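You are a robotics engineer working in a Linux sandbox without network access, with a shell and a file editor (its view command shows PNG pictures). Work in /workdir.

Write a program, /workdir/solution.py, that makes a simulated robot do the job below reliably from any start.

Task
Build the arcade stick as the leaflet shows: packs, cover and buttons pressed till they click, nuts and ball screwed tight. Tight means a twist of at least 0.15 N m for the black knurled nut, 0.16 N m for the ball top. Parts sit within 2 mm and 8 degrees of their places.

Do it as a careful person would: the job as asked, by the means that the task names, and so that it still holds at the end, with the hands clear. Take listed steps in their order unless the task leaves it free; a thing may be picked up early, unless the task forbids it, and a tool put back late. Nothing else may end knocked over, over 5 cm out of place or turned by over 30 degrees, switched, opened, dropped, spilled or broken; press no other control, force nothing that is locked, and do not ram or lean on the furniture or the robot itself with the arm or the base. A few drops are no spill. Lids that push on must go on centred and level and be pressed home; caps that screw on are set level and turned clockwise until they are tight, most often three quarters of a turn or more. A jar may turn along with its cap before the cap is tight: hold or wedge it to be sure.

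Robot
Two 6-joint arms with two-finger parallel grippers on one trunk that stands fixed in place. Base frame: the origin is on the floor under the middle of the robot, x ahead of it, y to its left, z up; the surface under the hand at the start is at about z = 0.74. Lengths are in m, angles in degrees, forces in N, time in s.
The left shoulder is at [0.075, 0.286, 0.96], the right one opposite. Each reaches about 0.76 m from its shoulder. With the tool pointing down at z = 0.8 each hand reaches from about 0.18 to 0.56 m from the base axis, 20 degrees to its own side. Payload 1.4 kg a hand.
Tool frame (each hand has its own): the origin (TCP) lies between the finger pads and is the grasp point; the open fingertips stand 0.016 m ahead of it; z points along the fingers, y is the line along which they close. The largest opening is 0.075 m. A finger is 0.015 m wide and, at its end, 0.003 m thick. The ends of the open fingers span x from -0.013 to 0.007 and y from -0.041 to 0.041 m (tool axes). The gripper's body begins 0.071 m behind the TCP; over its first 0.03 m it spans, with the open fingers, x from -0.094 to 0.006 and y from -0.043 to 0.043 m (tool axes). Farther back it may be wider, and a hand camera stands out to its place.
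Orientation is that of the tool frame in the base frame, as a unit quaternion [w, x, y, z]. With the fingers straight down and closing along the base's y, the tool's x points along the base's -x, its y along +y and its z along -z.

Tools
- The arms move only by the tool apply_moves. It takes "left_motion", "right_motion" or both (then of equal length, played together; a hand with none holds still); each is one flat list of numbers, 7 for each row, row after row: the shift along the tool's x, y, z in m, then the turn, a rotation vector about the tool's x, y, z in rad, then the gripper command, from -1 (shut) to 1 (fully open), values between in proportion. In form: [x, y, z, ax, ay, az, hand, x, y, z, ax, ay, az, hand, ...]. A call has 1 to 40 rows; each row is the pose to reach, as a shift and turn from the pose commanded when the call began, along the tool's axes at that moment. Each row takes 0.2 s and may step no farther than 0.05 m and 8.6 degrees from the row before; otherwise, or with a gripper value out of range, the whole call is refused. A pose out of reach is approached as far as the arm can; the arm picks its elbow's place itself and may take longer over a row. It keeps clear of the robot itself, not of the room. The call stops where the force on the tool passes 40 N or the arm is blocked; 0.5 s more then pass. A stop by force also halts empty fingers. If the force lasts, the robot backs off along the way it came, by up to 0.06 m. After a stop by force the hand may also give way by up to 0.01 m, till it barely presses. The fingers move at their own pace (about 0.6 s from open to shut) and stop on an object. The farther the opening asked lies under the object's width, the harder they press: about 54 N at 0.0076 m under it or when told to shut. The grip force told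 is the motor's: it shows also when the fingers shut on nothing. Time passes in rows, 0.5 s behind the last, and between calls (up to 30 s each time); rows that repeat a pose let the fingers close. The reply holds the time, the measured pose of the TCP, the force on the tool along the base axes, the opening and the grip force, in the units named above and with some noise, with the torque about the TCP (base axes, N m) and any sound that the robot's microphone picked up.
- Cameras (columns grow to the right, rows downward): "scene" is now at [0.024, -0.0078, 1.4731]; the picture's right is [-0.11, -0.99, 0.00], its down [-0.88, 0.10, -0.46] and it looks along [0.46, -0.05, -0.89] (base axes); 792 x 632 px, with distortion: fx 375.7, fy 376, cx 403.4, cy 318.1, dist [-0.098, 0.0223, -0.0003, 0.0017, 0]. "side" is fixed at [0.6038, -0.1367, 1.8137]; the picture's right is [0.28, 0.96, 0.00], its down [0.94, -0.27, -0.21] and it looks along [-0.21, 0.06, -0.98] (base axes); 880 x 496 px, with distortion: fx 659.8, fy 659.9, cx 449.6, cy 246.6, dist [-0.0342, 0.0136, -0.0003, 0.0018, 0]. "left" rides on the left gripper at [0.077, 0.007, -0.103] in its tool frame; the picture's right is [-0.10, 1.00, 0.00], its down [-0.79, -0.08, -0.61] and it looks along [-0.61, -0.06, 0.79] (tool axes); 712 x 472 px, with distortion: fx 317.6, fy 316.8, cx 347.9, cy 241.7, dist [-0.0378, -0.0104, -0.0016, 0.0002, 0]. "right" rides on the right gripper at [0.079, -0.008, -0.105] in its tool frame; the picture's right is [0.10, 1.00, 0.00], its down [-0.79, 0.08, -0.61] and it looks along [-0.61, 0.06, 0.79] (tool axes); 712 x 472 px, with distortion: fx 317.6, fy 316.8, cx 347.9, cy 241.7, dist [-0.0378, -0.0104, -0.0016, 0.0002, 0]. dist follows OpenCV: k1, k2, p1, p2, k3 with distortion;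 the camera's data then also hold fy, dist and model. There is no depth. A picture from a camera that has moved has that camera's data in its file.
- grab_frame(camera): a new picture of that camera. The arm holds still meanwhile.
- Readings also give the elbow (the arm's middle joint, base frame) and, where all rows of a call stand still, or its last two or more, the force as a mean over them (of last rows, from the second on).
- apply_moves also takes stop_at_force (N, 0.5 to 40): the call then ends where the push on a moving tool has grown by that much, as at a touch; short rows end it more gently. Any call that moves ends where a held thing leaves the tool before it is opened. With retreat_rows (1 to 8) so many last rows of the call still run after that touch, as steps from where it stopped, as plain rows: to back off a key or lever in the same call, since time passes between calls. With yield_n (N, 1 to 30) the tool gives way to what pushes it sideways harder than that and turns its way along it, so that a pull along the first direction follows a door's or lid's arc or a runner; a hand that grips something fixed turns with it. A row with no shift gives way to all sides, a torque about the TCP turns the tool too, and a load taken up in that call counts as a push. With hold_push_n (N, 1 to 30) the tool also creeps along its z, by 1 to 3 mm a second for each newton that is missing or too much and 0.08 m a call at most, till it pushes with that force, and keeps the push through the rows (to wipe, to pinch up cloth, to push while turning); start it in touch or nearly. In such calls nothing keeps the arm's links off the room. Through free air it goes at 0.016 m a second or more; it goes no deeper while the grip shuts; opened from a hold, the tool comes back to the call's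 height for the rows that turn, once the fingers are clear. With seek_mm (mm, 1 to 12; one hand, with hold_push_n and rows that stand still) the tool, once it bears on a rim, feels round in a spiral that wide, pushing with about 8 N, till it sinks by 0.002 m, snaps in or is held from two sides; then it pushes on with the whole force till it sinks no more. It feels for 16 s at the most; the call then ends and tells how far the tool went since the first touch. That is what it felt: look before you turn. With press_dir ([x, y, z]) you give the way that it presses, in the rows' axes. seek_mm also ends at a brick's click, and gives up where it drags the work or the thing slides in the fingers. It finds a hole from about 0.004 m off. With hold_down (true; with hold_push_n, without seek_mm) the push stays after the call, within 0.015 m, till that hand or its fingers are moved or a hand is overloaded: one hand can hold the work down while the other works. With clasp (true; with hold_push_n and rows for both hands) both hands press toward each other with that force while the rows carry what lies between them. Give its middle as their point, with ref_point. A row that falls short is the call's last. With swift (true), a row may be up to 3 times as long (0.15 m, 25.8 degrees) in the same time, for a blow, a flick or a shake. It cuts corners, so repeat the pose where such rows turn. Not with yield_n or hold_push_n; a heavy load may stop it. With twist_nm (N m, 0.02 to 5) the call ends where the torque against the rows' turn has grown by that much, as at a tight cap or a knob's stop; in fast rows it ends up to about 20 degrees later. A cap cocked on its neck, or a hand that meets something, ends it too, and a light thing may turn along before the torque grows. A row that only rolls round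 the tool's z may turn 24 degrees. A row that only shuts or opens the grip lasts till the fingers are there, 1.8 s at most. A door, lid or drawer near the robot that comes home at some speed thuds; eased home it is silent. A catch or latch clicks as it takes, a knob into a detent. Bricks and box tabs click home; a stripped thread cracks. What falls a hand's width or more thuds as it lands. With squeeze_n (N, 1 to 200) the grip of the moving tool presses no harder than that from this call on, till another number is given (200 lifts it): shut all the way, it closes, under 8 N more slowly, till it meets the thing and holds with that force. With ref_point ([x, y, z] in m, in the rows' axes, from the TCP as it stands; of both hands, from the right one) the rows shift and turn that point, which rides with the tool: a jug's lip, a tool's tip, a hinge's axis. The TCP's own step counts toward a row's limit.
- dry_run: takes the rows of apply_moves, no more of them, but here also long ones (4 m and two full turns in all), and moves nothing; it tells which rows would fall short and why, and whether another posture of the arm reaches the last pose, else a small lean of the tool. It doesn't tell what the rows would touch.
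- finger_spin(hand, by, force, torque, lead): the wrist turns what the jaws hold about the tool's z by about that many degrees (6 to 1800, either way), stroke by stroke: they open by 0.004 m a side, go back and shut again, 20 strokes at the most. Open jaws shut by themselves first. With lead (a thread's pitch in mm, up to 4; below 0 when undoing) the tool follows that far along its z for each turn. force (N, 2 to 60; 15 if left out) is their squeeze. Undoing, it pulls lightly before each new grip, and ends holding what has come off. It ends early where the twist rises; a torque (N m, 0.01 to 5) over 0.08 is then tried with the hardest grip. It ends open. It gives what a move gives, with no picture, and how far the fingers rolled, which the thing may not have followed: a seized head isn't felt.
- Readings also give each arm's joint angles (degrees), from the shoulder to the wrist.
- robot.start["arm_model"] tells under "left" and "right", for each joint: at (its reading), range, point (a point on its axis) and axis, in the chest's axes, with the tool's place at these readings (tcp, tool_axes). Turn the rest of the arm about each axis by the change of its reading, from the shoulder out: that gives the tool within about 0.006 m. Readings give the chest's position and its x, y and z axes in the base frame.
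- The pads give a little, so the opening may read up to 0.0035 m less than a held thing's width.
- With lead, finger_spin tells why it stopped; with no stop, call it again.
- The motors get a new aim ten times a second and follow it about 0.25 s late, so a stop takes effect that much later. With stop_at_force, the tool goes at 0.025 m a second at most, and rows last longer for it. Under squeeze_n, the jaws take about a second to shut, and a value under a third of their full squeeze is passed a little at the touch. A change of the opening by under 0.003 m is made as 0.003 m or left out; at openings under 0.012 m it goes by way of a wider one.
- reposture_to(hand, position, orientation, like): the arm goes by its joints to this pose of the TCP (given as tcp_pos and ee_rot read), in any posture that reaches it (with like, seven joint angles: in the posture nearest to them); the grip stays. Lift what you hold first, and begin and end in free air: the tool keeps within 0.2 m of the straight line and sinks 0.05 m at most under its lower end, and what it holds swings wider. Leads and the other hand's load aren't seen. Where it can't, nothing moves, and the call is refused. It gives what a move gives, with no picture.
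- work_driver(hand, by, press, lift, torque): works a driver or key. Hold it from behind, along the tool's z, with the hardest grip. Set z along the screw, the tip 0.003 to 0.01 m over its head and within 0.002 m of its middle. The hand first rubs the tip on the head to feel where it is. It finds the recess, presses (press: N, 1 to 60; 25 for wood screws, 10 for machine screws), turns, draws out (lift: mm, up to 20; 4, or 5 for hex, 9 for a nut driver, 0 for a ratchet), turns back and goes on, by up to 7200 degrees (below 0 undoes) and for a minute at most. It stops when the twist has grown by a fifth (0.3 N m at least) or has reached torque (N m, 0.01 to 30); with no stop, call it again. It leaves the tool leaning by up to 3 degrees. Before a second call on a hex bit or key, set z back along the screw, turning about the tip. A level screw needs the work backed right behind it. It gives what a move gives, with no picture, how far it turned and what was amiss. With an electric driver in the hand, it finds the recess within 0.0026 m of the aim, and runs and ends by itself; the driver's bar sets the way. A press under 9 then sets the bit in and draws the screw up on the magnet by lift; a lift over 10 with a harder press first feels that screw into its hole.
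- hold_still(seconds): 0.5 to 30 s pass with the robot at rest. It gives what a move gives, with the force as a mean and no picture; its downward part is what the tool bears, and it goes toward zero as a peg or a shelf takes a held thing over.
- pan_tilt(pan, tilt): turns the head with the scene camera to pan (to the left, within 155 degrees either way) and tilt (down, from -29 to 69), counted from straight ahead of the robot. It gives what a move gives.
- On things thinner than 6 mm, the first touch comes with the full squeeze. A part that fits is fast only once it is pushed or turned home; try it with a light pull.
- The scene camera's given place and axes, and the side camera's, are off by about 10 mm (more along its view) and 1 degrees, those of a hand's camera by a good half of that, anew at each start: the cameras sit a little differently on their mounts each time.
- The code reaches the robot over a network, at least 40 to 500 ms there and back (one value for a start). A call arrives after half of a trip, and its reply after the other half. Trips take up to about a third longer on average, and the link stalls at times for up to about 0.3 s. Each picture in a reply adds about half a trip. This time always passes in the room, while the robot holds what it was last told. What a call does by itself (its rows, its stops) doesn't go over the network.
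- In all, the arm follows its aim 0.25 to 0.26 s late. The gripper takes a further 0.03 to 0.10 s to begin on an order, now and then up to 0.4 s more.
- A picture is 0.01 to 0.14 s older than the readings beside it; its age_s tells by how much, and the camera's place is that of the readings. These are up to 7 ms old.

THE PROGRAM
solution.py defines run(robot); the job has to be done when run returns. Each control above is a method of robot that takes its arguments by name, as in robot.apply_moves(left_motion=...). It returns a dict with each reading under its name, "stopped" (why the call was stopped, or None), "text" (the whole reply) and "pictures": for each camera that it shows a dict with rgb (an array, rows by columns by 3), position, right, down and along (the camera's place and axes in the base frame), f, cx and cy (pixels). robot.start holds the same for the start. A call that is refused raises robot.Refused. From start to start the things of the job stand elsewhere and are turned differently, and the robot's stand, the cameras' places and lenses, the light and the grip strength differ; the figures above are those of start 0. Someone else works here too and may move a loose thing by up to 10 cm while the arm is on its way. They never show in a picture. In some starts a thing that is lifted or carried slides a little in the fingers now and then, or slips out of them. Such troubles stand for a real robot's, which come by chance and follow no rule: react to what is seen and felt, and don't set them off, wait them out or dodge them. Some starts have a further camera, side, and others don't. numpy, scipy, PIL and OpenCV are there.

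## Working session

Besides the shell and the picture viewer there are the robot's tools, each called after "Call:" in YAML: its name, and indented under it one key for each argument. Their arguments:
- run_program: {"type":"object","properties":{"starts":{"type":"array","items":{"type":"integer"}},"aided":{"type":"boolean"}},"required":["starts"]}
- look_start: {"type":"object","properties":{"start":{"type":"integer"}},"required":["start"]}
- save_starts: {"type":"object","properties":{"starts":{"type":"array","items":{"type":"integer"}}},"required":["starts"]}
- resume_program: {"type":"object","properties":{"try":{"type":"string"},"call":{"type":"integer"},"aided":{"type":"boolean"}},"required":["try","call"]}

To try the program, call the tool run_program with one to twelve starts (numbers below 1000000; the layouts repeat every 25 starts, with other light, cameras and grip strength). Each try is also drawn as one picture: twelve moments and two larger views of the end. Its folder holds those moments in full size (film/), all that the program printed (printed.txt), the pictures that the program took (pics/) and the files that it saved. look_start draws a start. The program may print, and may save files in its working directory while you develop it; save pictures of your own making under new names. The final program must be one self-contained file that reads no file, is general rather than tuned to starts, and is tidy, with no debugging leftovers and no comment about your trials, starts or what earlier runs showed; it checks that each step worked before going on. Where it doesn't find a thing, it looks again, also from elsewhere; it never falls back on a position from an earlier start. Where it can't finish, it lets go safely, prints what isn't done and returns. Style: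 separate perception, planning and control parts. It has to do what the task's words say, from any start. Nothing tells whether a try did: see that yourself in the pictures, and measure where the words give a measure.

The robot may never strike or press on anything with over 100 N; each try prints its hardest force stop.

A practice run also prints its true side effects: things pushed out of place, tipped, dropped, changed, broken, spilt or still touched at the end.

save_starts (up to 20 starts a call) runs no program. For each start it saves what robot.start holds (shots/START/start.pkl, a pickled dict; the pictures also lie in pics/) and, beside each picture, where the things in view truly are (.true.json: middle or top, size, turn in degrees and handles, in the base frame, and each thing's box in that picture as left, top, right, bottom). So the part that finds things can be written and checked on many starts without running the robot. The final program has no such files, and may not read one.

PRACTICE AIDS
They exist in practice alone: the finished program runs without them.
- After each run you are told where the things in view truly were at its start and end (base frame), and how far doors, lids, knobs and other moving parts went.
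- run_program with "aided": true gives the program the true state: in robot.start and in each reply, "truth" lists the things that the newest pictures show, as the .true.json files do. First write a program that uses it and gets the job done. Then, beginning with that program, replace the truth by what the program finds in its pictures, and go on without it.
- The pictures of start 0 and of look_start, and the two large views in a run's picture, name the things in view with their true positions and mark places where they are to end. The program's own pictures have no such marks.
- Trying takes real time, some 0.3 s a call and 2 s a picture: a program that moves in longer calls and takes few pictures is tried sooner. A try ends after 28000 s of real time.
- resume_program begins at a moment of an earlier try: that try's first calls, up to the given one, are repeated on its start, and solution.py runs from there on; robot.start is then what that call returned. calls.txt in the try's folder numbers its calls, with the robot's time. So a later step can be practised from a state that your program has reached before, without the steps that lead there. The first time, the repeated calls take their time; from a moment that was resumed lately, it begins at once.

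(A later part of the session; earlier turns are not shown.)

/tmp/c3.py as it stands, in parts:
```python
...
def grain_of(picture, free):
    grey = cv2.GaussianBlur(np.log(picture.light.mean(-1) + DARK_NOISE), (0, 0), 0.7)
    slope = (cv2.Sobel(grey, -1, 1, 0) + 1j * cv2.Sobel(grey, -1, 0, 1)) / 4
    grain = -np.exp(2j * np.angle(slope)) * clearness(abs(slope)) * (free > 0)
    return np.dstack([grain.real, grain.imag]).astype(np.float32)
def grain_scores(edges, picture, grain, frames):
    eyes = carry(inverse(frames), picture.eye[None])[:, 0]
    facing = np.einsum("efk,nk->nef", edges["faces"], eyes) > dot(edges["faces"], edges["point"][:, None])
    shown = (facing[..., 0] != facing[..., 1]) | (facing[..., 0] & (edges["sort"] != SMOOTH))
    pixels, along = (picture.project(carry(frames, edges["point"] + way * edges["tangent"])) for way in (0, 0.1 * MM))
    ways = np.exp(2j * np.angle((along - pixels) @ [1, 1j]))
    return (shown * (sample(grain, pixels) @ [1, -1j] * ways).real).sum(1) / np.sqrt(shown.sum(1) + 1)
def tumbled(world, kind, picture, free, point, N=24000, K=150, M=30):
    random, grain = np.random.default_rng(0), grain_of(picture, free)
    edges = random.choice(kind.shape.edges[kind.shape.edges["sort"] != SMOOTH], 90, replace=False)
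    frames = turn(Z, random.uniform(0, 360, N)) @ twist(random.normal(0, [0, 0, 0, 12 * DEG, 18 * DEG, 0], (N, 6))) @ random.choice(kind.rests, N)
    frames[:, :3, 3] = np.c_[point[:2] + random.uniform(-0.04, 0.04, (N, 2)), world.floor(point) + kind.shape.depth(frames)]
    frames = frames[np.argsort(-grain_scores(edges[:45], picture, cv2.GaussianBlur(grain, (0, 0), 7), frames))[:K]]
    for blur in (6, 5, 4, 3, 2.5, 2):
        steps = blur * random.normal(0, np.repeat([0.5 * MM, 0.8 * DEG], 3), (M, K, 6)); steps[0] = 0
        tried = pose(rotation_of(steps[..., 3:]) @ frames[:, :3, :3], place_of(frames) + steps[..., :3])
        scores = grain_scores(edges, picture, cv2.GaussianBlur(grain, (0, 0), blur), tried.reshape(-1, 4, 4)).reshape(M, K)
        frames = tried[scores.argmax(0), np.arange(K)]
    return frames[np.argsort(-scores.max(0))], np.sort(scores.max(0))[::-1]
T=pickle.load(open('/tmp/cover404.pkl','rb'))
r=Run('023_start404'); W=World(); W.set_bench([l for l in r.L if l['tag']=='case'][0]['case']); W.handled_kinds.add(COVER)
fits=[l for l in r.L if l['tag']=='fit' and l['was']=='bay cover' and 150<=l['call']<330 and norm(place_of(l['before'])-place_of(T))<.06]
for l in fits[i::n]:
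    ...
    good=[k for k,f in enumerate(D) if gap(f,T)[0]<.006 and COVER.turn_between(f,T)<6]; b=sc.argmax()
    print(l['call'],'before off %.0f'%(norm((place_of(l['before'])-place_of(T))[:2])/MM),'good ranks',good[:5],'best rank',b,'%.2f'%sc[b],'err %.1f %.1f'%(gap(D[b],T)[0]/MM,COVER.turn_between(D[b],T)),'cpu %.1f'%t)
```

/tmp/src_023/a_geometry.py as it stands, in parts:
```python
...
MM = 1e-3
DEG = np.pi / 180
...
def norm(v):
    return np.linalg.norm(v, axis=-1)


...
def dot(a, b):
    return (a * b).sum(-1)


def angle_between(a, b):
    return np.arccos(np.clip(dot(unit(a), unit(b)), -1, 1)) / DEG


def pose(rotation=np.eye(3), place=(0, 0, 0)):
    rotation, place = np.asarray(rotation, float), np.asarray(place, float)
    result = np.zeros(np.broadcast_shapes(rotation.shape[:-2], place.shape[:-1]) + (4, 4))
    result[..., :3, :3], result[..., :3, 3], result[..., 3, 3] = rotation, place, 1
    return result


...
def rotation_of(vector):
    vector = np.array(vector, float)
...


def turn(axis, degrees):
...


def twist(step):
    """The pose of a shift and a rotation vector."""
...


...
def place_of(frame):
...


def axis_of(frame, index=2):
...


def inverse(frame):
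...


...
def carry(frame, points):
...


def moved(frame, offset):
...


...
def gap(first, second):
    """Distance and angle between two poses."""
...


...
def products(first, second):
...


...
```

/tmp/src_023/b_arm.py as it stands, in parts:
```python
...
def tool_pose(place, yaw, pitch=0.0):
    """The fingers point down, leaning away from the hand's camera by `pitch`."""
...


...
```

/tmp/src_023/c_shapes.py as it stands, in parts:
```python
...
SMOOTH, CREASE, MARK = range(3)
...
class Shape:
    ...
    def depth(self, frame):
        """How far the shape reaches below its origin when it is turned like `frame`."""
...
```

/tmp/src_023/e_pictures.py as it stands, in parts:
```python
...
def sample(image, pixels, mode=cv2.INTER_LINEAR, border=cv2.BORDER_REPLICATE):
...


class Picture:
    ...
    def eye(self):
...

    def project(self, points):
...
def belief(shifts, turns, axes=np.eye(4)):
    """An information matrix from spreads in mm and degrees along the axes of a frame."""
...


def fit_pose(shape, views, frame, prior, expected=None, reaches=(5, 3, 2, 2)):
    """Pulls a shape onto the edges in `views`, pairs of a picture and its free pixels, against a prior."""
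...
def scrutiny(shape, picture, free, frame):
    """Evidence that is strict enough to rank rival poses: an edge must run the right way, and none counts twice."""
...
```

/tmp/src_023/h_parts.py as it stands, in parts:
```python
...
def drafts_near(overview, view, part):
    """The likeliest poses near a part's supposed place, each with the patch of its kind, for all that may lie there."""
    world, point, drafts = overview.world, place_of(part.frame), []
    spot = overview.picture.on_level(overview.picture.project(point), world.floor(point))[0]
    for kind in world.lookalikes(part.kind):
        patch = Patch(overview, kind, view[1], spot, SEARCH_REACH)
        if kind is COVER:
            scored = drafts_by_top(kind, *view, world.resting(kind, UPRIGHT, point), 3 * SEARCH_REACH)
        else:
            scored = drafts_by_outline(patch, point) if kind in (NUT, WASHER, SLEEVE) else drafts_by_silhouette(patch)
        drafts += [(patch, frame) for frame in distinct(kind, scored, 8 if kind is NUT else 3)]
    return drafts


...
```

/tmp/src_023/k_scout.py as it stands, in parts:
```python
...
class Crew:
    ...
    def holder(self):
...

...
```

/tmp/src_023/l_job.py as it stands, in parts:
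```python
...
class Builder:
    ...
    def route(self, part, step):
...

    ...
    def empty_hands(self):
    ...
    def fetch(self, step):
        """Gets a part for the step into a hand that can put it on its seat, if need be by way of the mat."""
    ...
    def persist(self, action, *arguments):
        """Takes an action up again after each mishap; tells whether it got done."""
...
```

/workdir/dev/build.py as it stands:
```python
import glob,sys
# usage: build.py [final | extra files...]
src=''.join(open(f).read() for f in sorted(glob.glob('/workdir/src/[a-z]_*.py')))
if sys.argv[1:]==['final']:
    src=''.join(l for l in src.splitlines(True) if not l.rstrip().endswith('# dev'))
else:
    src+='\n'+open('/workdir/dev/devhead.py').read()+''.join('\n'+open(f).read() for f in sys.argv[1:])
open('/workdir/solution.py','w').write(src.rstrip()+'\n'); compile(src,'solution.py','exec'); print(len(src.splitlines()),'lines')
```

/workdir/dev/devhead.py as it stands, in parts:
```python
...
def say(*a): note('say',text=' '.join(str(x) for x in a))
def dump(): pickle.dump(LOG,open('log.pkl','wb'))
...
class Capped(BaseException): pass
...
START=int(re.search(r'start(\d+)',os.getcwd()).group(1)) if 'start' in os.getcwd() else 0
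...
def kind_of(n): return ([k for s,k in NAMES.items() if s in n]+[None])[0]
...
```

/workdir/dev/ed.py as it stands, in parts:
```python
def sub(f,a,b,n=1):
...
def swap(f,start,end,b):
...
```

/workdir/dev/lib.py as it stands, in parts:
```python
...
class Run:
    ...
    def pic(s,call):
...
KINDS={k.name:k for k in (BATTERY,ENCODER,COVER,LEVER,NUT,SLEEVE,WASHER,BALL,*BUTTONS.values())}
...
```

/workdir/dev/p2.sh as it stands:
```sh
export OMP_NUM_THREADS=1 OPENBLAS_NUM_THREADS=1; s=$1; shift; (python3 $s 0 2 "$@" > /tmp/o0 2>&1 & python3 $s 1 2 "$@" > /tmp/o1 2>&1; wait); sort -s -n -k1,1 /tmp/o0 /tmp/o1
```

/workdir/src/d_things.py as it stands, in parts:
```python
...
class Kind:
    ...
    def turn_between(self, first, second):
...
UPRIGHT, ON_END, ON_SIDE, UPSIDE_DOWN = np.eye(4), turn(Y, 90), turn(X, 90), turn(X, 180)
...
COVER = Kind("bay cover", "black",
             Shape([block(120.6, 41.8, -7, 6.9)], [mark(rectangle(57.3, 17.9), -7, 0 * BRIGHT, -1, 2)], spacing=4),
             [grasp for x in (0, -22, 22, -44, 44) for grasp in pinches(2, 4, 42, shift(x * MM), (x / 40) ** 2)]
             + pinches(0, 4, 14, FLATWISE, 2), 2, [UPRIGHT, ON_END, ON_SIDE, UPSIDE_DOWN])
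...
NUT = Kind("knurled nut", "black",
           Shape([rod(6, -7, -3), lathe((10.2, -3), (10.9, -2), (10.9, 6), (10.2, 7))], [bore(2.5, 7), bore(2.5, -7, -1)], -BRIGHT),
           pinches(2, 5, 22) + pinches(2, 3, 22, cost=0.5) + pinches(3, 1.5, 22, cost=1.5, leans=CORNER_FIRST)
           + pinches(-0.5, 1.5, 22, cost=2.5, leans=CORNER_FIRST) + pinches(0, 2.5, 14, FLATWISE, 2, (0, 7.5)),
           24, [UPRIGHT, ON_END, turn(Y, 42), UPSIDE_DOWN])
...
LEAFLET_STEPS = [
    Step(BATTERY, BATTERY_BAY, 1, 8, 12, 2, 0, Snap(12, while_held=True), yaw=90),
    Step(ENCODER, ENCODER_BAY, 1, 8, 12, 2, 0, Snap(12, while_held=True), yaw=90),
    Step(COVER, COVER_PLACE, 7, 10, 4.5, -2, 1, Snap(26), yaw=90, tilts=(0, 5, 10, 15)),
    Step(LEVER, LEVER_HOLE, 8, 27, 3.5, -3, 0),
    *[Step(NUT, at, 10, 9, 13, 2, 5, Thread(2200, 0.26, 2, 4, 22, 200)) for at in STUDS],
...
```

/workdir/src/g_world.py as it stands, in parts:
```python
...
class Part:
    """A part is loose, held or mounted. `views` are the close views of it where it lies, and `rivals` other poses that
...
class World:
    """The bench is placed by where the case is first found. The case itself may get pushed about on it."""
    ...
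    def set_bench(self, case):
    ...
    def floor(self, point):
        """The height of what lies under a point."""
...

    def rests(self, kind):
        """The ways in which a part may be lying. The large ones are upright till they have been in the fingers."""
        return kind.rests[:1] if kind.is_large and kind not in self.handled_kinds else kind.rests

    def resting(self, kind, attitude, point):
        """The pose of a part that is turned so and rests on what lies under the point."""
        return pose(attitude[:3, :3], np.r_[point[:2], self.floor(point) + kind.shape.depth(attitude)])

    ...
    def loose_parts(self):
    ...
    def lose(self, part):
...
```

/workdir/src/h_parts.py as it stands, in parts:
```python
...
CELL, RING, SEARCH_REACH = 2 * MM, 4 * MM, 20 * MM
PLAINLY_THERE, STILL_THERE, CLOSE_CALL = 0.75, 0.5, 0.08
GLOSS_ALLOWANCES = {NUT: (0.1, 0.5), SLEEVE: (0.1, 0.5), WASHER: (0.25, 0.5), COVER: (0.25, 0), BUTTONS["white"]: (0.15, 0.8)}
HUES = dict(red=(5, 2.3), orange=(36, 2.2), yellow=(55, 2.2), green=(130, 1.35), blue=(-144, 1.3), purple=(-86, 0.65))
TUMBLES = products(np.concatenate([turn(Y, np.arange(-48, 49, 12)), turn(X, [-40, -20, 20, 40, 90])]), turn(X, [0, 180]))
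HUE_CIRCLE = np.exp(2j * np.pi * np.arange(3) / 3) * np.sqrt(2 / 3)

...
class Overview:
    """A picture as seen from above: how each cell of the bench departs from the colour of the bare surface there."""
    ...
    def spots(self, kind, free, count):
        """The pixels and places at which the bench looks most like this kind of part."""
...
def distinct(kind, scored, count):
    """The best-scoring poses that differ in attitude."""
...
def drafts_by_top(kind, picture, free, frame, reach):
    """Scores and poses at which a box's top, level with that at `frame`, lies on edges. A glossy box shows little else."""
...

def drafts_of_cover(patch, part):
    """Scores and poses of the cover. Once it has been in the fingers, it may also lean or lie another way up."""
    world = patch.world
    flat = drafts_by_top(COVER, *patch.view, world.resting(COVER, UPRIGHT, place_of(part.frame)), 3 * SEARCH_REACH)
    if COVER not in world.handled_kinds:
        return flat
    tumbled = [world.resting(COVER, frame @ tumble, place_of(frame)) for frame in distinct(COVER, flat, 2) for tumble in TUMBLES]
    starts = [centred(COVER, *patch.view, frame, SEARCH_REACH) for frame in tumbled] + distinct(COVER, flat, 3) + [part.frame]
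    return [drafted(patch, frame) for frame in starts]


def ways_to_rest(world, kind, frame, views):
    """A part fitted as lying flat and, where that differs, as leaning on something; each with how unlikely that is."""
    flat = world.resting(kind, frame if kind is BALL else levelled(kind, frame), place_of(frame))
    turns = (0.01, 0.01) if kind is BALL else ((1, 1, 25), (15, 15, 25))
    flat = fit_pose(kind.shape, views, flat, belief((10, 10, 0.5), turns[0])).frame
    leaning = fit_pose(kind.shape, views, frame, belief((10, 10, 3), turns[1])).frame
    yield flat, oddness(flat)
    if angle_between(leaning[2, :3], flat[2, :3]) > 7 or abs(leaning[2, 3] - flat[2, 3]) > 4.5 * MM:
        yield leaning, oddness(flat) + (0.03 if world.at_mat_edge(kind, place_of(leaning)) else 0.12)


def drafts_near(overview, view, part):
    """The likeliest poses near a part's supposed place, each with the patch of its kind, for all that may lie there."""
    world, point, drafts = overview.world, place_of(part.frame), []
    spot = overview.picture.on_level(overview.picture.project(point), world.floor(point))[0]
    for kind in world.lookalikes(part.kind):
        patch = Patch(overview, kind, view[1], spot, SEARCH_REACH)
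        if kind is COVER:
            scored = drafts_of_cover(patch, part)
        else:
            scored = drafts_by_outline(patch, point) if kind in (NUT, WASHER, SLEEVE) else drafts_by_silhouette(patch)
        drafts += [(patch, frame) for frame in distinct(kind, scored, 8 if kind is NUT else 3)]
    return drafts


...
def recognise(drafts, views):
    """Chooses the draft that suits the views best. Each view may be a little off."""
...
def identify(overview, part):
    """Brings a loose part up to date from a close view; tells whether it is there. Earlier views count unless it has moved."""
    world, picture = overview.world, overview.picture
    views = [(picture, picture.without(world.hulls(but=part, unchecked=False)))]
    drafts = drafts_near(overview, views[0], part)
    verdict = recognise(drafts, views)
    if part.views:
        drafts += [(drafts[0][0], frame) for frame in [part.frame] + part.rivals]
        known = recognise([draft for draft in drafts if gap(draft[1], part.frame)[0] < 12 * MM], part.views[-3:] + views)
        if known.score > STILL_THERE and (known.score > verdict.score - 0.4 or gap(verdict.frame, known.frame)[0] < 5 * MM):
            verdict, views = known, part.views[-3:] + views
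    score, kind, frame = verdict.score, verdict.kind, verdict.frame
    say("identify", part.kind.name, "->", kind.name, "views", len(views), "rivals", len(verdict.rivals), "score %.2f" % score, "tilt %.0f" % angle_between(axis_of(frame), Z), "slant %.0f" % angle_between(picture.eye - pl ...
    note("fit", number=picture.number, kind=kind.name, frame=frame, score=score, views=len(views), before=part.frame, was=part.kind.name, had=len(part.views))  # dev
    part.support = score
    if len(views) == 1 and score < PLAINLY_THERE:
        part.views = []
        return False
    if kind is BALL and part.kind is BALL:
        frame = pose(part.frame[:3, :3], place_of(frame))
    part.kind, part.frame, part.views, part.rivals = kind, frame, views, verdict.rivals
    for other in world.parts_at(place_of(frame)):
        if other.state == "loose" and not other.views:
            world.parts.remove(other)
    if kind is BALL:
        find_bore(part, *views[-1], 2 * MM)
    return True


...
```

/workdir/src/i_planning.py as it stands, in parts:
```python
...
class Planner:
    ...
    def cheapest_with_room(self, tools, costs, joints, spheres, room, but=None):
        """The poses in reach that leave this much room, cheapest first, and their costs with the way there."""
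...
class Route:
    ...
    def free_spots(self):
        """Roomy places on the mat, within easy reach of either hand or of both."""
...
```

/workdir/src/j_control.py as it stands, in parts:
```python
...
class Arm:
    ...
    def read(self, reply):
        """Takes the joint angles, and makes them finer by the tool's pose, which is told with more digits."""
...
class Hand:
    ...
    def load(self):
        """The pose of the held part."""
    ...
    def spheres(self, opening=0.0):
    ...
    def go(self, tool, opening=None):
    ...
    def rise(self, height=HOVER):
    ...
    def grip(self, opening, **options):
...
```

```bash
cd /workdir && cat > /tmp/c4.py <<'EOF'
src=open('/tmp/c3.py').read(); exec(src[:src.index('def tumbled')])
def grain_scores(edges, picture, grain, frames, blur, mode):
    inner,gain,base=mode
    eyes = carry(inverse(frames), picture.eye[None])[:, 0]
    facing = np.einsum("efk,nk->nef", edges["faces"], eyes) > dot(edges["faces"], edges["point"][:, None])
    weights = (facing[..., 0] != facing[..., 1]) + inner * facing.all(-1)
    pixels, along = (picture.project(carry(frames, edges["point"] + way * edges["tangent"])) for way in (0, 0.1 * MM))
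    ways = np.exp(2j * np.angle((along - pixels) @ [1, 1j]))
    return (weights * (np.clip(gain*blur*(sample(cv2.GaussianBlur(grain, (0, 0), blur), pixels) @ [1, -1j] * ways).real,0,1)-base)).sum(1) / (weights.sum(1) + 1)
def tumbled(world, kind, picture, free, point, mode, N, K, M, blurs, every):
    random, grain = np.random.default_rng(0), grain_of(picture, free)
    edges = kind.shape.edges[kind.shape.edges["sort"] != SMOOTH][::every]; out=[]
    for rest in kind.rests:
        frames = turn(Z, random.uniform(0, 360, N)) @ twist(random.normal(0, [0, 0, 0, 12 * DEG, 18 * DEG, 0], (N, 6))) @ rest
        frames[:, :3, 3] = np.c_[point[:2] + random.normal(0, 0.02, (N, 2)), world.floor(point) + kind.shape.depth(frames)]
        out.append(frames[np.argsort(-grain_scores(edges[::2], picture, grain, frames, blurs[0], mode))[:K]])
    frames=np.concatenate(out); K=len(frames)
    for blur in blurs[1:]:
        steps = blur * random.normal(0, np.repeat([0.5 * MM, 0.8 * DEG], 3), (M, K, 6)); steps[0] = 0
        tried = pose(rotation_of(steps[..., 3:]) @ frames[:, :3, :3], place_of(frames) + steps[..., :3])
        scores = grain_scores(edges, picture, grain, tried.reshape(-1, 4, 4), blur, mode).reshape(M, K)
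        frames = tried[scores.argmax(0), np.arange(K)]
    return frames[np.argsort(-scores.max(0))]
T=pickle.load(open('/tmp/cover404.pkl','rb'))
r=Run('023_start404'); W=World(); W.set_bench([l for l in r.L if l['tag']=='case'][0]['case'])
fits=[l for l in r.L if l['tag']=='fit' and l['was']=='bay cover' and 150<=l['call']<330 and norm(place_of(l['before'])-place_of(T))<.06]
P=[r.pic(l['call']) for l in fits]; B=(7,6,5,4,3,2.5,2)
for v in [((0.5,2,0),10000,40,30,B,4),((0.5,4,0),10000,40,30,B,4),((0.3,3,0),10000,40,30,(5,5,4,4,3,2.5,2),4),((0.3,3,0),10000,40,30,(10,8,7,6,5,4,3,2.5,2),4)][i::n]:
    res=[]; t=time.process_time()
    for l,p in zip(fits,P):
        F=tumbled(W,COVER,p,p.free,place_of(l['before']),*v)
        D=[fit_pose(COVER.shape,[(p,p.free)],f,belief(10,12),reaches=(6,3,2)).frame for f in F]; sc=np.array([scrutiny(COVER.shape,p,p.free,f) for f in D]); b=sc.argmax()
        res.append(int(b) if gap(D[b],T)[0]<.006 and COVER.turn_between(D[b],T)<6 else -1)
    print(v,sum(x>=0 for x in res),res,'cpu %.1f'%((time.process_time()-t)/len(P)))
EOF
bash dev/p2.sh /tmp/c4.py
```

```text
((0.5, 2, 0), 10000, 40, 30, (7, 6, 5, 4, 3, 2.5, 2), 4) 8 [-1, 2, 13, -1, -1, -1, 39, -1, 18, 59, 0, -1, -1, -1, -1, -1, -1, 37, 71, -1, -1] cpu 1.7
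((0.3, 3, 0), 10000, 40, 30, (5, 5, 4, 4, 3, 2.5, 2), 4) 5 [-1, 9, -1, -1, -1, -1, -1, -1, 23, -1, 1, 28, -1, -1, -1, 23, -1, -1, -1, -1, -1] cpu 1.6
((0.5, 4, 0), 10000, 40, 30, (7, 6, 5, 4, 3, 2.5, 2), 4) 5 [-1, 41, -1, -1, -1, -1, -1, -1, -1, -1, 0, -1, 95, -1, -1, -1, -1, -1, 77, 8, -1] cpu 1.7
((0.3, 3, 0), 10000, 40, 30, (10, 8, 7, 6, 5, 4, 3, 2.5, 2), 4) 5 [37, 51, -1, -1, -1, -1, -1, -1, 51, -1, 21, -1, -1, -1, -1, 64, -1, -1, -1, -1, -1] cpu 1.9
```

```bash
cd /workdir && cat > /tmp/c5.py <<'EOF'
src=open('/tmp/c3.py').read(); exec(src[:src.index('def tumbled')])
T=pickle.load(open('/tmp/cover404.pkl','rb'))
r=Run('023_start404'); W=World(); W.set_bench([l for l in r.L if l['tag']=='case'][0]['case'])
fits=[l for l in r.L if l['tag']=='fit' and l['was']=='bay cover' and 150<=l['call']<330 and norm(place_of(l['before'])-place_of(T))<.06]
P=[r.pic(l['call']) for l in fits]; kind=COVER
def evolve(p,point,N,rounds,K,M,reaches):
    random=np.random.default_rng(0); view=(p,p.free)
    flat=distinct(kind,drafts_by_top(kind,*view,W.resting(kind,UPRIGHT,point),.06),2)
    best=[(0,f@flip) for f in flat for flip in (UPRIGHT,UPSIDE_DOWN)]
    for k in range(rounds):
        tried=[]
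        for _,f in best:
            for step in random.normal(0,[8*MM,4*MM,5*MM,10*DEG,15*DEG,5*DEG],(M,6)):
                g=f@twist(step)@(UPSIDE_DOWN if random.random()<.15 else UPRIGHT)
                g=fit_pose(kind.shape,[view],g,belief(20,20),reaches=reaches).frame
                tried.append((scrutiny(kind.shape,*view,g),g))
        best=sorted(best+tried,key=lambda x:-x[0])[:K]
    return best[0]
for v in [(0,5,4,12,(12,8,5,3,2)),(0,5,4,12,(20,12,7,4,2)),(0,8,4,12,(12,7,4,2)),(0,10,2,12,(16,10,6,3,2))][i::n]:
    res=[]; t=time.process_time()
    for l,p in zip(fits,P):
        s,f=evolve(p,place_of(l['before']),*v)
        res.append(round(s,1)*(1 if gap(f,T)[0]<.006 and COVER.turn_between(f,T)<6 else -1))
    print(v,sum(x>=0 for x in res),np.array(res),'cpu %.1f'%((time.process_time()-t)/len(P)))
EOF
bash dev/p2.sh /tmp/c5.py
```

```text
(0, 5, 4, 12, (12, 8, 5, 3, 2)) 11 [ 1.   1.  -0.7 -1.1 -0.9  1.   1.2 -0.8  1.   1.2  1.1 -0.5 -1.2 -1.   1.   1.3 -0.8  1.   1.3 -1.  -0.8] cpu 1.9
(0, 8, 4, 12, (12, 7, 4, 2)) 9 [-0.8 -1.2 -1.  -1.1 -1.   1.   1.2 -0.8 -1.   1.2  1.1  1.   1.3 -1.   1.   1.3 -1.  -0.8  1.3 -1.  -1. ] cpu 2.5
(0, 5, 4, 12, (20, 12, 7, 4, 2)) 8 [ 1.  -0.8 -0.5 -1.1 -0.9 -0.9  1.2 -0.9 -1.   1.2  1.1 -0.8  1.4 -0.8  1.   1.3 -1.   1.  -1.4 -1.  -0.8] cpu 2.2
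(0, 10, 2, 12, (16, 10, 6, 3, 2)) 8 [ 1.  -1.2 -0.7 -1.1 -0.9 -0.9 -0.9 -0.9 -1.   1.1  1.1 -0.8  1.4 -1.   1.   1.3 -1.   1.   1.3 -1.  -0.8] cpu 2.2
```

```bash
cd /workdir && cat > /tmp/e2.py <<'EOF'
exec(open('dev/ed.py').read())
swap('h_parts.py','TUMBLES = ','HUE_CIRCLE = ','')
sub('h_parts.py','PLAINLY_THERE, STILL_THERE, CLOSE_CALL = 0.75, 0.5, 0.08\n','BEYOND_DOUBT, PLAINLY_THERE, STILL_THERE, CLOSE_CALL = 0.85, 0.75, 0.5, 0.08\nJOLT = np.r_[np.array([8, 4, 5]) * MM, np.array([10, 15, 5]) * DEG]\n')
swap('h_parts.py','def drafts_of_cover(','def ways_to_rest(','''def drafts_by_trial(kind, frames, views):
    """Poses of a large part that may lean on something. The best so far are jolted and fitted anew, round after round."""
    random, scored = np.random.default_rng(0), []
    for _ in range(5):
        starts = [frame @ twist(jolt) for frame in frames for jolt in random.normal(0, JOLT, (50 // len(frames) + 1, 6))]
        fits = [fit_pose(kind.shape, views, start, belief(20, 20), reaches=(12, 8, 5, 3, 2)).frame for start in starts]
        scored += [(np.mean([scrutiny(kind.shape, *view, frame) for view in views]), frame) for frame in fits]
        frames = distinct(kind, scored, 3)
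    return frames


''')
sub('h_parts.py','scored = drafts_of_cover(patch, part)','scored = drafts_by_top(kind, *view, world.resting(kind, UPRIGHT, point), 3 * SEARCH_REACH)')
sub('h_parts.py','''        drafts += [(patch, frame) for frame in distinct(kind, scored, 8 if kind is NUT else 3)]
''','''        frames = distinct(kind, scored, 8 if kind is NUT else 3)
        if kind is COVER:
            frames = [world.resting(kind, frame @ rest, place_of(frame)) for frame in frames for rest in world.rests(kind)]
        drafts += [(patch, frame) for frame in frames + [part.frame] * world.may_have_tumbled(kind)]
''')
sub('h_parts.py','''    verdict = recognise(drafts, views)
    if part.views:''','''    verdict = recognise(drafts, views)
    if world.may_have_tumbled(part.kind) and (verdict.score < BEYOND_DOUBT or abs(verdict.frame[2, 2]) < 0.99):
        drafts += [(drafts[0][0], frame) for frame in drafts_by_trial(part.kind, [frame for _, frame in drafts], part.views[-2:] + views)]
        verdict = recognise(drafts, views)
    if part.views:''')
swap('g_world.py','    def rests(self, kind):','    def resting(','''    def may_have_tumbled(self, kind):
        """The large parts lie upright till they have been in the fingers."""
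        return kind.is_large and kind in self.handled_kinds

    def rests(self, kind):
        return kind.rests if self.may_have_tumbled(kind) or not kind.is_large else kind.rests[:1]

''')
EOF
python3 /tmp/e2.py; cat > /tmp/c1.py <<'EOF'
exec(open('dev/lib.py').read())
i,n=map(int,sys.argv[1:3])
T=pickle.load(open('/tmp/cover404.pkl','rb'))
r=Run('023_start404'); W=World(); W.set_bench([l for l in r.L if l['tag']=='case'][0]['case']); W.handled_kinds.add(COVER)
fits=[l for l in r.L if l['tag']=='fit' and l['was']=='bay cover' and 150<=l['call']<440 and norm(place_of(l['before'])-place_of(T))<.06]
groups=[fits[k:k+3] for k in range(0,len(fits),3)]
for g in groups[i::n]:
    part=Part(COVER,g[0]['before']); W.parts=[part]; t=time.process_time(); s=''
    for l in g:
        ok=identify(Overview(W,r.pic(l['call'])),part)
        s+=' | %d %d v%d %.2f r%d %4.1f/%3.0f'%(l['call'],ok,len(part.views),part.support,len(part.rivals),gap(part.frame,T)[0]/MM,COVER.turn_between(part.frame,T))
    print(s,'cpu %.1f'%(time.process_time()-t))
EOF
bash dev/p2.sh /tmp/c1.py
```

```text
 | 150 1 v1 1.27 r0  1.2/  1 | 152 1 v2 1.30 r0  0.5/  1 | 154 1 v3 1.27 r0  0.8/  1 cpu 15.4
 | 232 1 v1 1.00 r0  4.1/172 | 234 1 v2 0.96 r0  0.7/179 | 236 1 v3 1.04 r0  0.9/179 cpu 9.6
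 | 309 1 v1 1.62 r0  3.3/  2 | 311 1 v2 1.08 r0  1.4/  1 | 313 1 v3 1.26 r0  0.7/  0 cpu 13.1
 | 325 1 v1 1.60 r0  0.5/  3 | 327 1 v2 1.20 r0  0.8/  1 | 329 1 v3 1.26 r0  0.4/  1 cpu 12.5
 | 409 1 v1 1.38 r0 19.1/  3 | 411 1 v2 1.10 r0 21.4/  0 | 413 1 v1 1.27 r0  0.2/  1 cpu 12.7
 | 423 1 v1 0.94 r0 54.5/ 57 | 427 1 v1 1.42 r0  2.7/  6 | 429 1 v2 1.25 r0  1.4/  2 cpu 8.9
 | 188 1 v1 1.35 r0 35.3/ 11 | 190 1 v1 1.09 r0  3.5/179 | 192 1 v2 1.04 r0  0.7/178 cpu 10.9
 | 301 1 v1 1.39 r0  1.2/  1 | 303 1 v2 1.24 r0  2.1/  2 | 305 1 v3 1.29 r0  0.8/  0 cpu 13.4
 | 317 1 v1 1.47 r0  4.8/  5 | 319 1 v2 0.96 r0  3.3/  1 | 321 1 v3 1.25 r1  1.0/  0 cpu 12.2
 | 401 1 v1 1.37 r0  1.2/  1 | 403 1 v2 1.31 r0  0.6/  1 | 405 1 v3 1.23 r0  0.8/  1 cpu 13.6
 | 417 1 v1 1.55 r0  3.4/  2 | 419 1 v2 0.99 r0  2.5/  1 | 421 1 v3 1.09 r0  0.4/  1 cpu 13.3
 | 431 1 v1 0.87 r1 20.2/110 | 433 1 v1 1.07 r0  1.2/179 cpu 6.0
```

```bash
cd /workdir && cat > /tmp/e3.py <<'EOF'
exec(open('dev/ed.py').read())
sub('h_parts.py','''        frames = distinct(kind, scored, 3)
    return frames
''','''        frames = distinct(kind, scored, 3)
    return products(np.array(frames), turn(X, [0, 180]))
''')
EOF
python3 /tmp/e3.py; cat > /tmp/c6.py <<'EOF'
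exec(open('dev/lib.py').read())
i,n=map(int,sys.argv[1:3]); name=sys.argv[3] if len(sys.argv)>3 else 'bay cover'; kind=KINDS[name]
for d in sorted(glob.glob('runs/02[23]_start*'))[i::n]:
    r=Run(d.split('/')[-1]); W=World(); W.set_bench([l for l in r.L if l['tag']=='case'][0]['case']); W.handled_kinds.add(kind)
    step=[l['call'] for l in r.L if l['tag']=='say' and l['text'].startswith('===== ') and name in l['text']][0]
    g=[l for l in r.L if l['tag']=='fit' and l['was']==name and l['call']>step][:2]
    part=Part(kind,g[0]['before']); W.parts=[part]; t=time.process_time(); s=d[-12:]
    for l in g:
        ok=identify(Overview(W,r.pic(l['call'])),part)
        s+=' | %d %d v%d %.2f(%.2f) r%d %4.1f/%3.0f'%(l['call'],ok,len(part.views),part.support,l['score'],len(part.rivals),gap(part.frame,l['frame'])[0]/MM,kind.turn_between(part.frame,l['frame']))
    print(s,'cpu %.1f'%(time.process_time()-t))
EOF
bash dev/p2.sh /tmp/c6.py
```

```text
022_start386 | 74 1 v1 1.22(1.22) r0  0.0/  0 | 76 1 v2 1.01(1.01) r0  0.0/  0 cpu 1.1
022_start388 | 92 1 v1 1.28(1.28) r0  0.0/  0 | 94 1 v2 0.78(0.78) r0  0.0/  0 cpu 4.6
022_start390 | 77 1 v1 1.17(1.17) r0  0.0/  0 | 79 1 v2 0.99(0.99) r0  0.0/  0 cpu 1.0
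022_start392 | 85 1 v1 1.31(1.31) r0  0.0/  0 | 87 1 v2 0.95(0.95) r0  0.0/  0 cpu 1.0
022_start394 | 88 1 v1 1.28(1.28) r0  0.0/  0 | 90 1 v2 0.89(0.89) r0  0.0/  0 cpu 1.0
022_start396 | 131 1 v1 1.24(1.24) r0  0.0/  0 | 133 1 v2 0.84(0.84) r0  0.0/  0 cpu 4.7
022_start387 | 92 1 v1 1.25(1.25) r0  0.0/  0 | 94 1 v2 0.85(0.85) r0  0.0/  0 cpu 4.3
022_start389 | 102 1 v1 1.31(1.31) r0  0.0/  0 | 104 1 v2 0.98(0.98) r0  0.0/  0 cpu 1.1
022_start391 | 74 1 v1 1.26(1.26) r0  0.0/  0 | 76 1 v2 0.91(0.91) r0  0.0/  0 cpu 1.0
022_start393 | 78 1 v1 1.29(1.29) r0  0.0/  0 | 80 1 v2 0.97(0.97) r0  0.0/  0 cpu 1.1
022_start395 | 90 1 v1 1.13(1.13) r0  0.0/  0 | 92 1 v2 0.79(0.79) r0  0.0/  0 cpu 4.2
022_start397 | 75 1 v1 1.27(1.27) r0  0.0/  0 | 77 1 v2 0.80(0.80) r0  0.0/  0 cpu 5.1
023_start398 | 81 1 v1 1.29(1.29) r0  0.0/  0 | 83 1 v2 1.02(1.02) r0  0.0/  0 cpu 1.1
023_start400 | 107 1 v1 1.03(1.03) r0  0.0/  0 | 110 1 v2 0.70(0.70) r0  0.0/  0 cpu 4.7
023_start402 | 90 1 v1 0.95(0.95) r0  0.0/  0 | 92 1 v2 0.95(0.95) r0  0.0/  0 cpu 1.2
023_start404 | 128 1 v1 1.15(1.14) r0  0.0/  0 | 130 1 v2 0.81(0.81) r0  0.0/  0 cpu 5.2
023_start406 | 70 1 v1 1.28(1.28) r0  0.0/  0 | 72 1 v2 0.82(0.82) r0  0.0/  0 cpu 4.9
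023_start408 | 112 1 v1 1.10(1.10) r0  0.0/  0 | 114 1 v2 0.93(0.93) r0  0.0/  0 cpu 1.2
023_start399 | 72 1 v1 1.31(1.31) r0  0.0/  0 | 74 1 v2 0.88(0.88) r0  0.0/  0 cpu 1.2
023_start401 | 74 1 v1 1.05(1.05) r0  0.0/  0 | 76 1 v2 1.10(1.10) r0  0.0/  0 cpu 1.1
023_start403 | 72 1 v1 1.26(1.26) r0  0.0/  0 | 74 1 v1 1.02(1.02) r0  0.0/  0 cpu 1.1
023_start405 | 72 1 v1 1.28(1.28) r0  0.0/  0 | 74 1 v2 0.79(0.79) r0  0.0/  0 cpu 5.2
023_start407 | 83 1 v1 1.30(1.30) r0  0.0/  0 | 85 1 v2 0.83(0.83) r0  0.0/  0 cpu 4.8
023_start409 | 72 1 v1 1.29(1.29) r0  0.0/  0 | 74 1 v2 0.79(0.79) r0  0.0/  0 cpu 5.2
```

```bash
cd /workdir && cat > dev/x_drop.py <<'EOF'
ATTEMPTS=4
def main(robot):
    b=Builder(robot); W=b.world; rng=np.random.default_rng(START); b.persist(b.scout.survey)
    def cap():
        dump()
        if NCALL[0]>235: raise Capped()
    def truth(kind):
        if TRUTH[0]: say('  TRUTH',[(t['centre'],t['yaw'],t['tilt']) for t in TRUTH[0] if kind_of(t['name']) is kind])
    _take=Builder.take
    def take(s,part,route):
        cap(); truth(part.kind); return _take(s,part,route)
    Builder.take=take
    def get(step):
        cap(); b.empty_hands(); b.fetch(step); say('GOT',step.kind.name); truth(step.kind)
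    def ledge():
        say('===== LEDGE'); seat=W.case@LEAFLET_STEPS[4].seat
        nuts=sorted((p for p in W.loose_parts() if p.kind is NUT),key=lambda p:p.frame[0,3]); say([place_of(p.frame) for p in nuts])
        for p in nuts[1:]: p.setbacks=99
        b.persist(get,LEAFLET_STEPS[4]); b.persist(b.empty_hands)
    def drop(k,lo,hi):
        step=LEAFLET_STEPS[k]; say('===== DROP',step.kind.name); b.persist(get,step); hand=b.crew.holder()
        if hand is None: return
        want=rng.uniform(lo,hi); n=20000; spots=np.array(b.route(hand.part,step).free_spots())
        A=tool_pose(np.zeros(3),rng.uniform(0,360,n),rng.uniform(-100,100,n))@turn(X,rng.normal(0,20,n)); F=A@hand.in_hand
        P=spots[rng.integers(len(spots),size=n)]+np.c_[np.zeros((n,2)),step.kind.shape.depth(F)+rng.uniform(.03,.06)]
        T=moved(A,P-place_of(F)); costs=abs(angle_between(axis_of(F),Z)-want)/5+np.where(abs(P[:,0]-.42)>.1,5,0)
        T,costs=hand.planner.cheapest_with_room(T,costs,hand.arm.joints,hand.spheres(.07),.008,hand.part)
        def fall():
            hand.go(T[costs.argmin()]); part=hand.part; part.frame=hand.load; say('dropping at tilt %.0f'%angle_between(axis_of(part.frame),Z),place_of(part.frame))
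            hand.part=None; W.lose(part); hand.grip(.075); hand.rise(.05)
        b.persist(fall); b.persist(get,step); b.persist(b.empty_hands)
    jobs=[ledge,lambda:drop(2,95,135),lambda:drop(3,50,125)]; k=(START//25)%3
    for j in ([0,1,2],[0,2,1],[1,2,0])[k]: jobs[j]()
EOF
python3 dev/build.py dev/x_drop.py && cat dev/fake.py | head -40; timeout 200 python3 dev/fake.py 10 | tail -5
```

```text
2783 lines
# offline smoke test: perfect arm, blank pictures, perception replaced by the truth
import sys,os,pickle; start=int(sys.argv[1]); d=f'/tmp/fake_start{start}'; os.makedirs(d,exist_ok=True); src=open('/workdir/solution.py').read(); st=pickle.load(open(f'/workdir/shots/{start%25}/start.pkl','rb')); TR=pickle.load(open('/workdir/dev/truth.pkl','rb'))
os.chdir(d); open('say.txt','w').close(); exec(compile(src,'solution.py','exec'))
_t=open('/workdir/dev/t_plan.py').read(); exec(_t[_t.index('IDS='):_t.index("if __name__")].replace("'dev/","'/workdir/dev/"))
class Fake:
    class Refused(Exception): pass
    def __init__(s): s.start=st; s.t=0; s.q={h:np.delete(st[h+'_joint angles'],2) for h in SIDES}; s.w={h:.075 for h in SIDES}; s.width=0; s.extra=''
    def reply(s):
        r=dict(t=s.t,stopped=None,text='t: 0'+s.extra)
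        for h in SIDES:
            T=chain(h,s.q[h])[0]; r.update({h+'_joint angles':np.insert(s.q[h],2,0),h+'_tcp_pos':place_of(T),h+'_ee_rot':np.roll(Rotation.from_matrix(T[:3,:3]).as_quat(),1),h+'_gripper_width':s.w[h],h+'_grasp_force':0,h+'_wrist_force':[0,0,0],h+'_ft_torque':[0,0,0]})
        return r
    def apply_moves(s,left_motion=None,right_motion=None,**kw):
        for h,m in (('left',left_motion),('right',right_motion)):
            if m is None: continue
            m=np.reshape(m,(-1,7)); assert len(m)<=40 and np.isfinite(m).all() and abs(m[:,6]).max()<=1; T=np.concatenate([np.eye(4)[None],twist(m[:,:6])]); d,a=gap(T[:-1],T[1:]); k=3 if kw.get('swift') else 1; assert d.max()<=.05*k and a.max()<=8.6*k,(d.max(),a.max())
            q=solve_joints(h,chain(h,s.aim[h] if hasattr(s,'aim') else s.q[h])[0]@T[1:]); assert np.isfinite(q).all() and (q>JOINT_LIMITS[:,0]).all() and (q<JOINT_LIMITS[:,1]).all(),q
            if not hasattr(s,'aim'): s.aim=dict(s.q)
            s.aim[h]=q[-1]
            for x in q: s.q[h]=np.clip(s.q[h],x+SAG-FRICTION,x+SAG+FRICTION)
            w=(m[-1,6]+1)/2*.075; s.w[h]=w if w>0 else WIDTH[0]-.001; s.t+=.2*len(m)+.8
        return s.reply()
    def reposture_to(s,hand,like,**kw): s.q[hand]=np.delete(like,2); getattr(s,'aim',{})[hand]=s.q[hand]; return s.reply()
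    def pan_tilt(s,**kw): return s.reply()
    def grab_frame(s,camera): p=dict(st['pictures'][camera]); p['rgb']=p['rgb']*0+100; return dict(pictures={camera:p})
WIDTH=[0]; _pick=Hand.pick
def pick(s,part,g): WIDTH[0]=g.width; _pick(s,part,g)
Hand.pick=pick
def survey(s):
    W=truth_world(start%25,np.random.default_rng(start)); s.world.set_bench(W.case); s.world.parts=W.parts; s.crew.park()
    for n in SIDES:
        h=s.crew.use(n)
        for q in h.planner.practice_views(h.arm.joints,6): h.go_by_joints(q)
Scout.survey=survey
def identify(o,part): part.views=part.views+[None]; part.frame=part.frame if part.kind is BALL or 3<angle_between(axis_of(part.frame),Z)<60 else o.resting(part.kind,levelled(part.kind,part.frame),place_of(part.frame)); return True
Overview=lambda w,p:w; find_bore=lambda *a:True; fit_held=lambda p,k,i,s:(i,1); height_on_seat=lambda *a:0; fit_case=lambda *a:None; search_case=lambda p,f,g,*a:g
_push=Hand.push; Hand.push=lambda s,l,c:(_push(s,l,c),setattr(s.arm,'clicks',s.arm.clicks+1)); _hd=Hand.is_held_down; Hand.is_held_down=lambda s:(_hd(s),True)[1]
_st=Hand.stroke; Hand.stroke=lambda s,t,th:(_st(s,t,th)[0]*4,True)
def scene_picture(s): raise Mishap('no scene')
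Scout.scene_picture=scene_picture
mishap: the fingers missed the bay cover
mishap: the fingers missed the lever unit
mishap: the fingers missed the lever unit
mishap: the fingers missed the lever unit
mishap: the fingers missed the lever unit
```

```bash
cd /workdir && sed -i "s/h+'_grasp_force':0/h+'_grasp_force':50/" dev/fake.py && (timeout 100 python3 dev/fake.py 10 | tail -5; grep -E "=====|GOT|dropping|MISHAP|CRASH|END|rough" /tmp/fake_start10/say.txt | cut -c1-140 | head -30)
```

```text
71 131s CRASH Traceback (most recent call last):
--
73 133s GAVE UP get
73 133s END cpu 6
mishap: the knurled nut has left the fingers
17 39s ===== LEDGE
22 50s rough left [-58.85 -14.14   5.42   1.25   2.88] 5.0255281399039795
22 50s rough right [-58.92 -12.44   6.23   1.33   0.8 ] 5.395086079544443
22 50s take knurled nut left cost 5.0 lean 15 width 0.024 rough True
28 59s MISHAP the knurled nut has left the fingers 
33 64s CRASH Traceback (most recent call last):
35 66s ===== DROP bay cover
39 73s take bay cover left cost 1.8 lean 15 width 0.042 rough False
46 83s GOT bay cover
47 91s dropping at tilt 112 [ 0.45 -0.32  0.87]
52 104s CRASH Traceback (most recent call last):
54 106s ===== DROP lever unit
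59 114s take lever unit left cost 0.0 lean 0 width 0.009000000000000001 rough False
66 122s GOT lever unit
67 126s dropping at tilt 80 [0.47 0.17 0.85]
71 131s CRASH Traceback (most recent call last):
73 133s END cpu 6
Traceback (most recent call last):
  File "solution.py", line 2738, in persist
  File "solution.py", line 2678, in persist
  File "solution.py", line 2764, in get
  File "solution.py", line 2535, in fetch
  File "solution.py", line 2443, in locate
  File "solution.py", line 1448, in find_parts
AttributeError: 'World' object has no attribute 'spots'
Traceback (most recent call last):
  File "solution.py", line 2738, in persist
  File "solution.py", line 2678, in persist
  File "solution.py", line 2764, in get
  File "solution.py", line 2535, in fetch
  File "solution.py", line 2443, in locate
  File "solution.py", line 1448, in find_parts
AttributeError: 'World' object has no attribute 'spots'
Traceback (most recent call last):
  File "solution.py", line 2738, in persist
  File "solution.py", line 2678, in persist
  File "solution.py", line 2764, in get
  File "solution.py", line 2535, in fetch
  File "solution.py", line 2443, in locate
  File "solution.py", line 1448, in find_parts
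AttributeError: 'World' object has no attribute 'spots'
```

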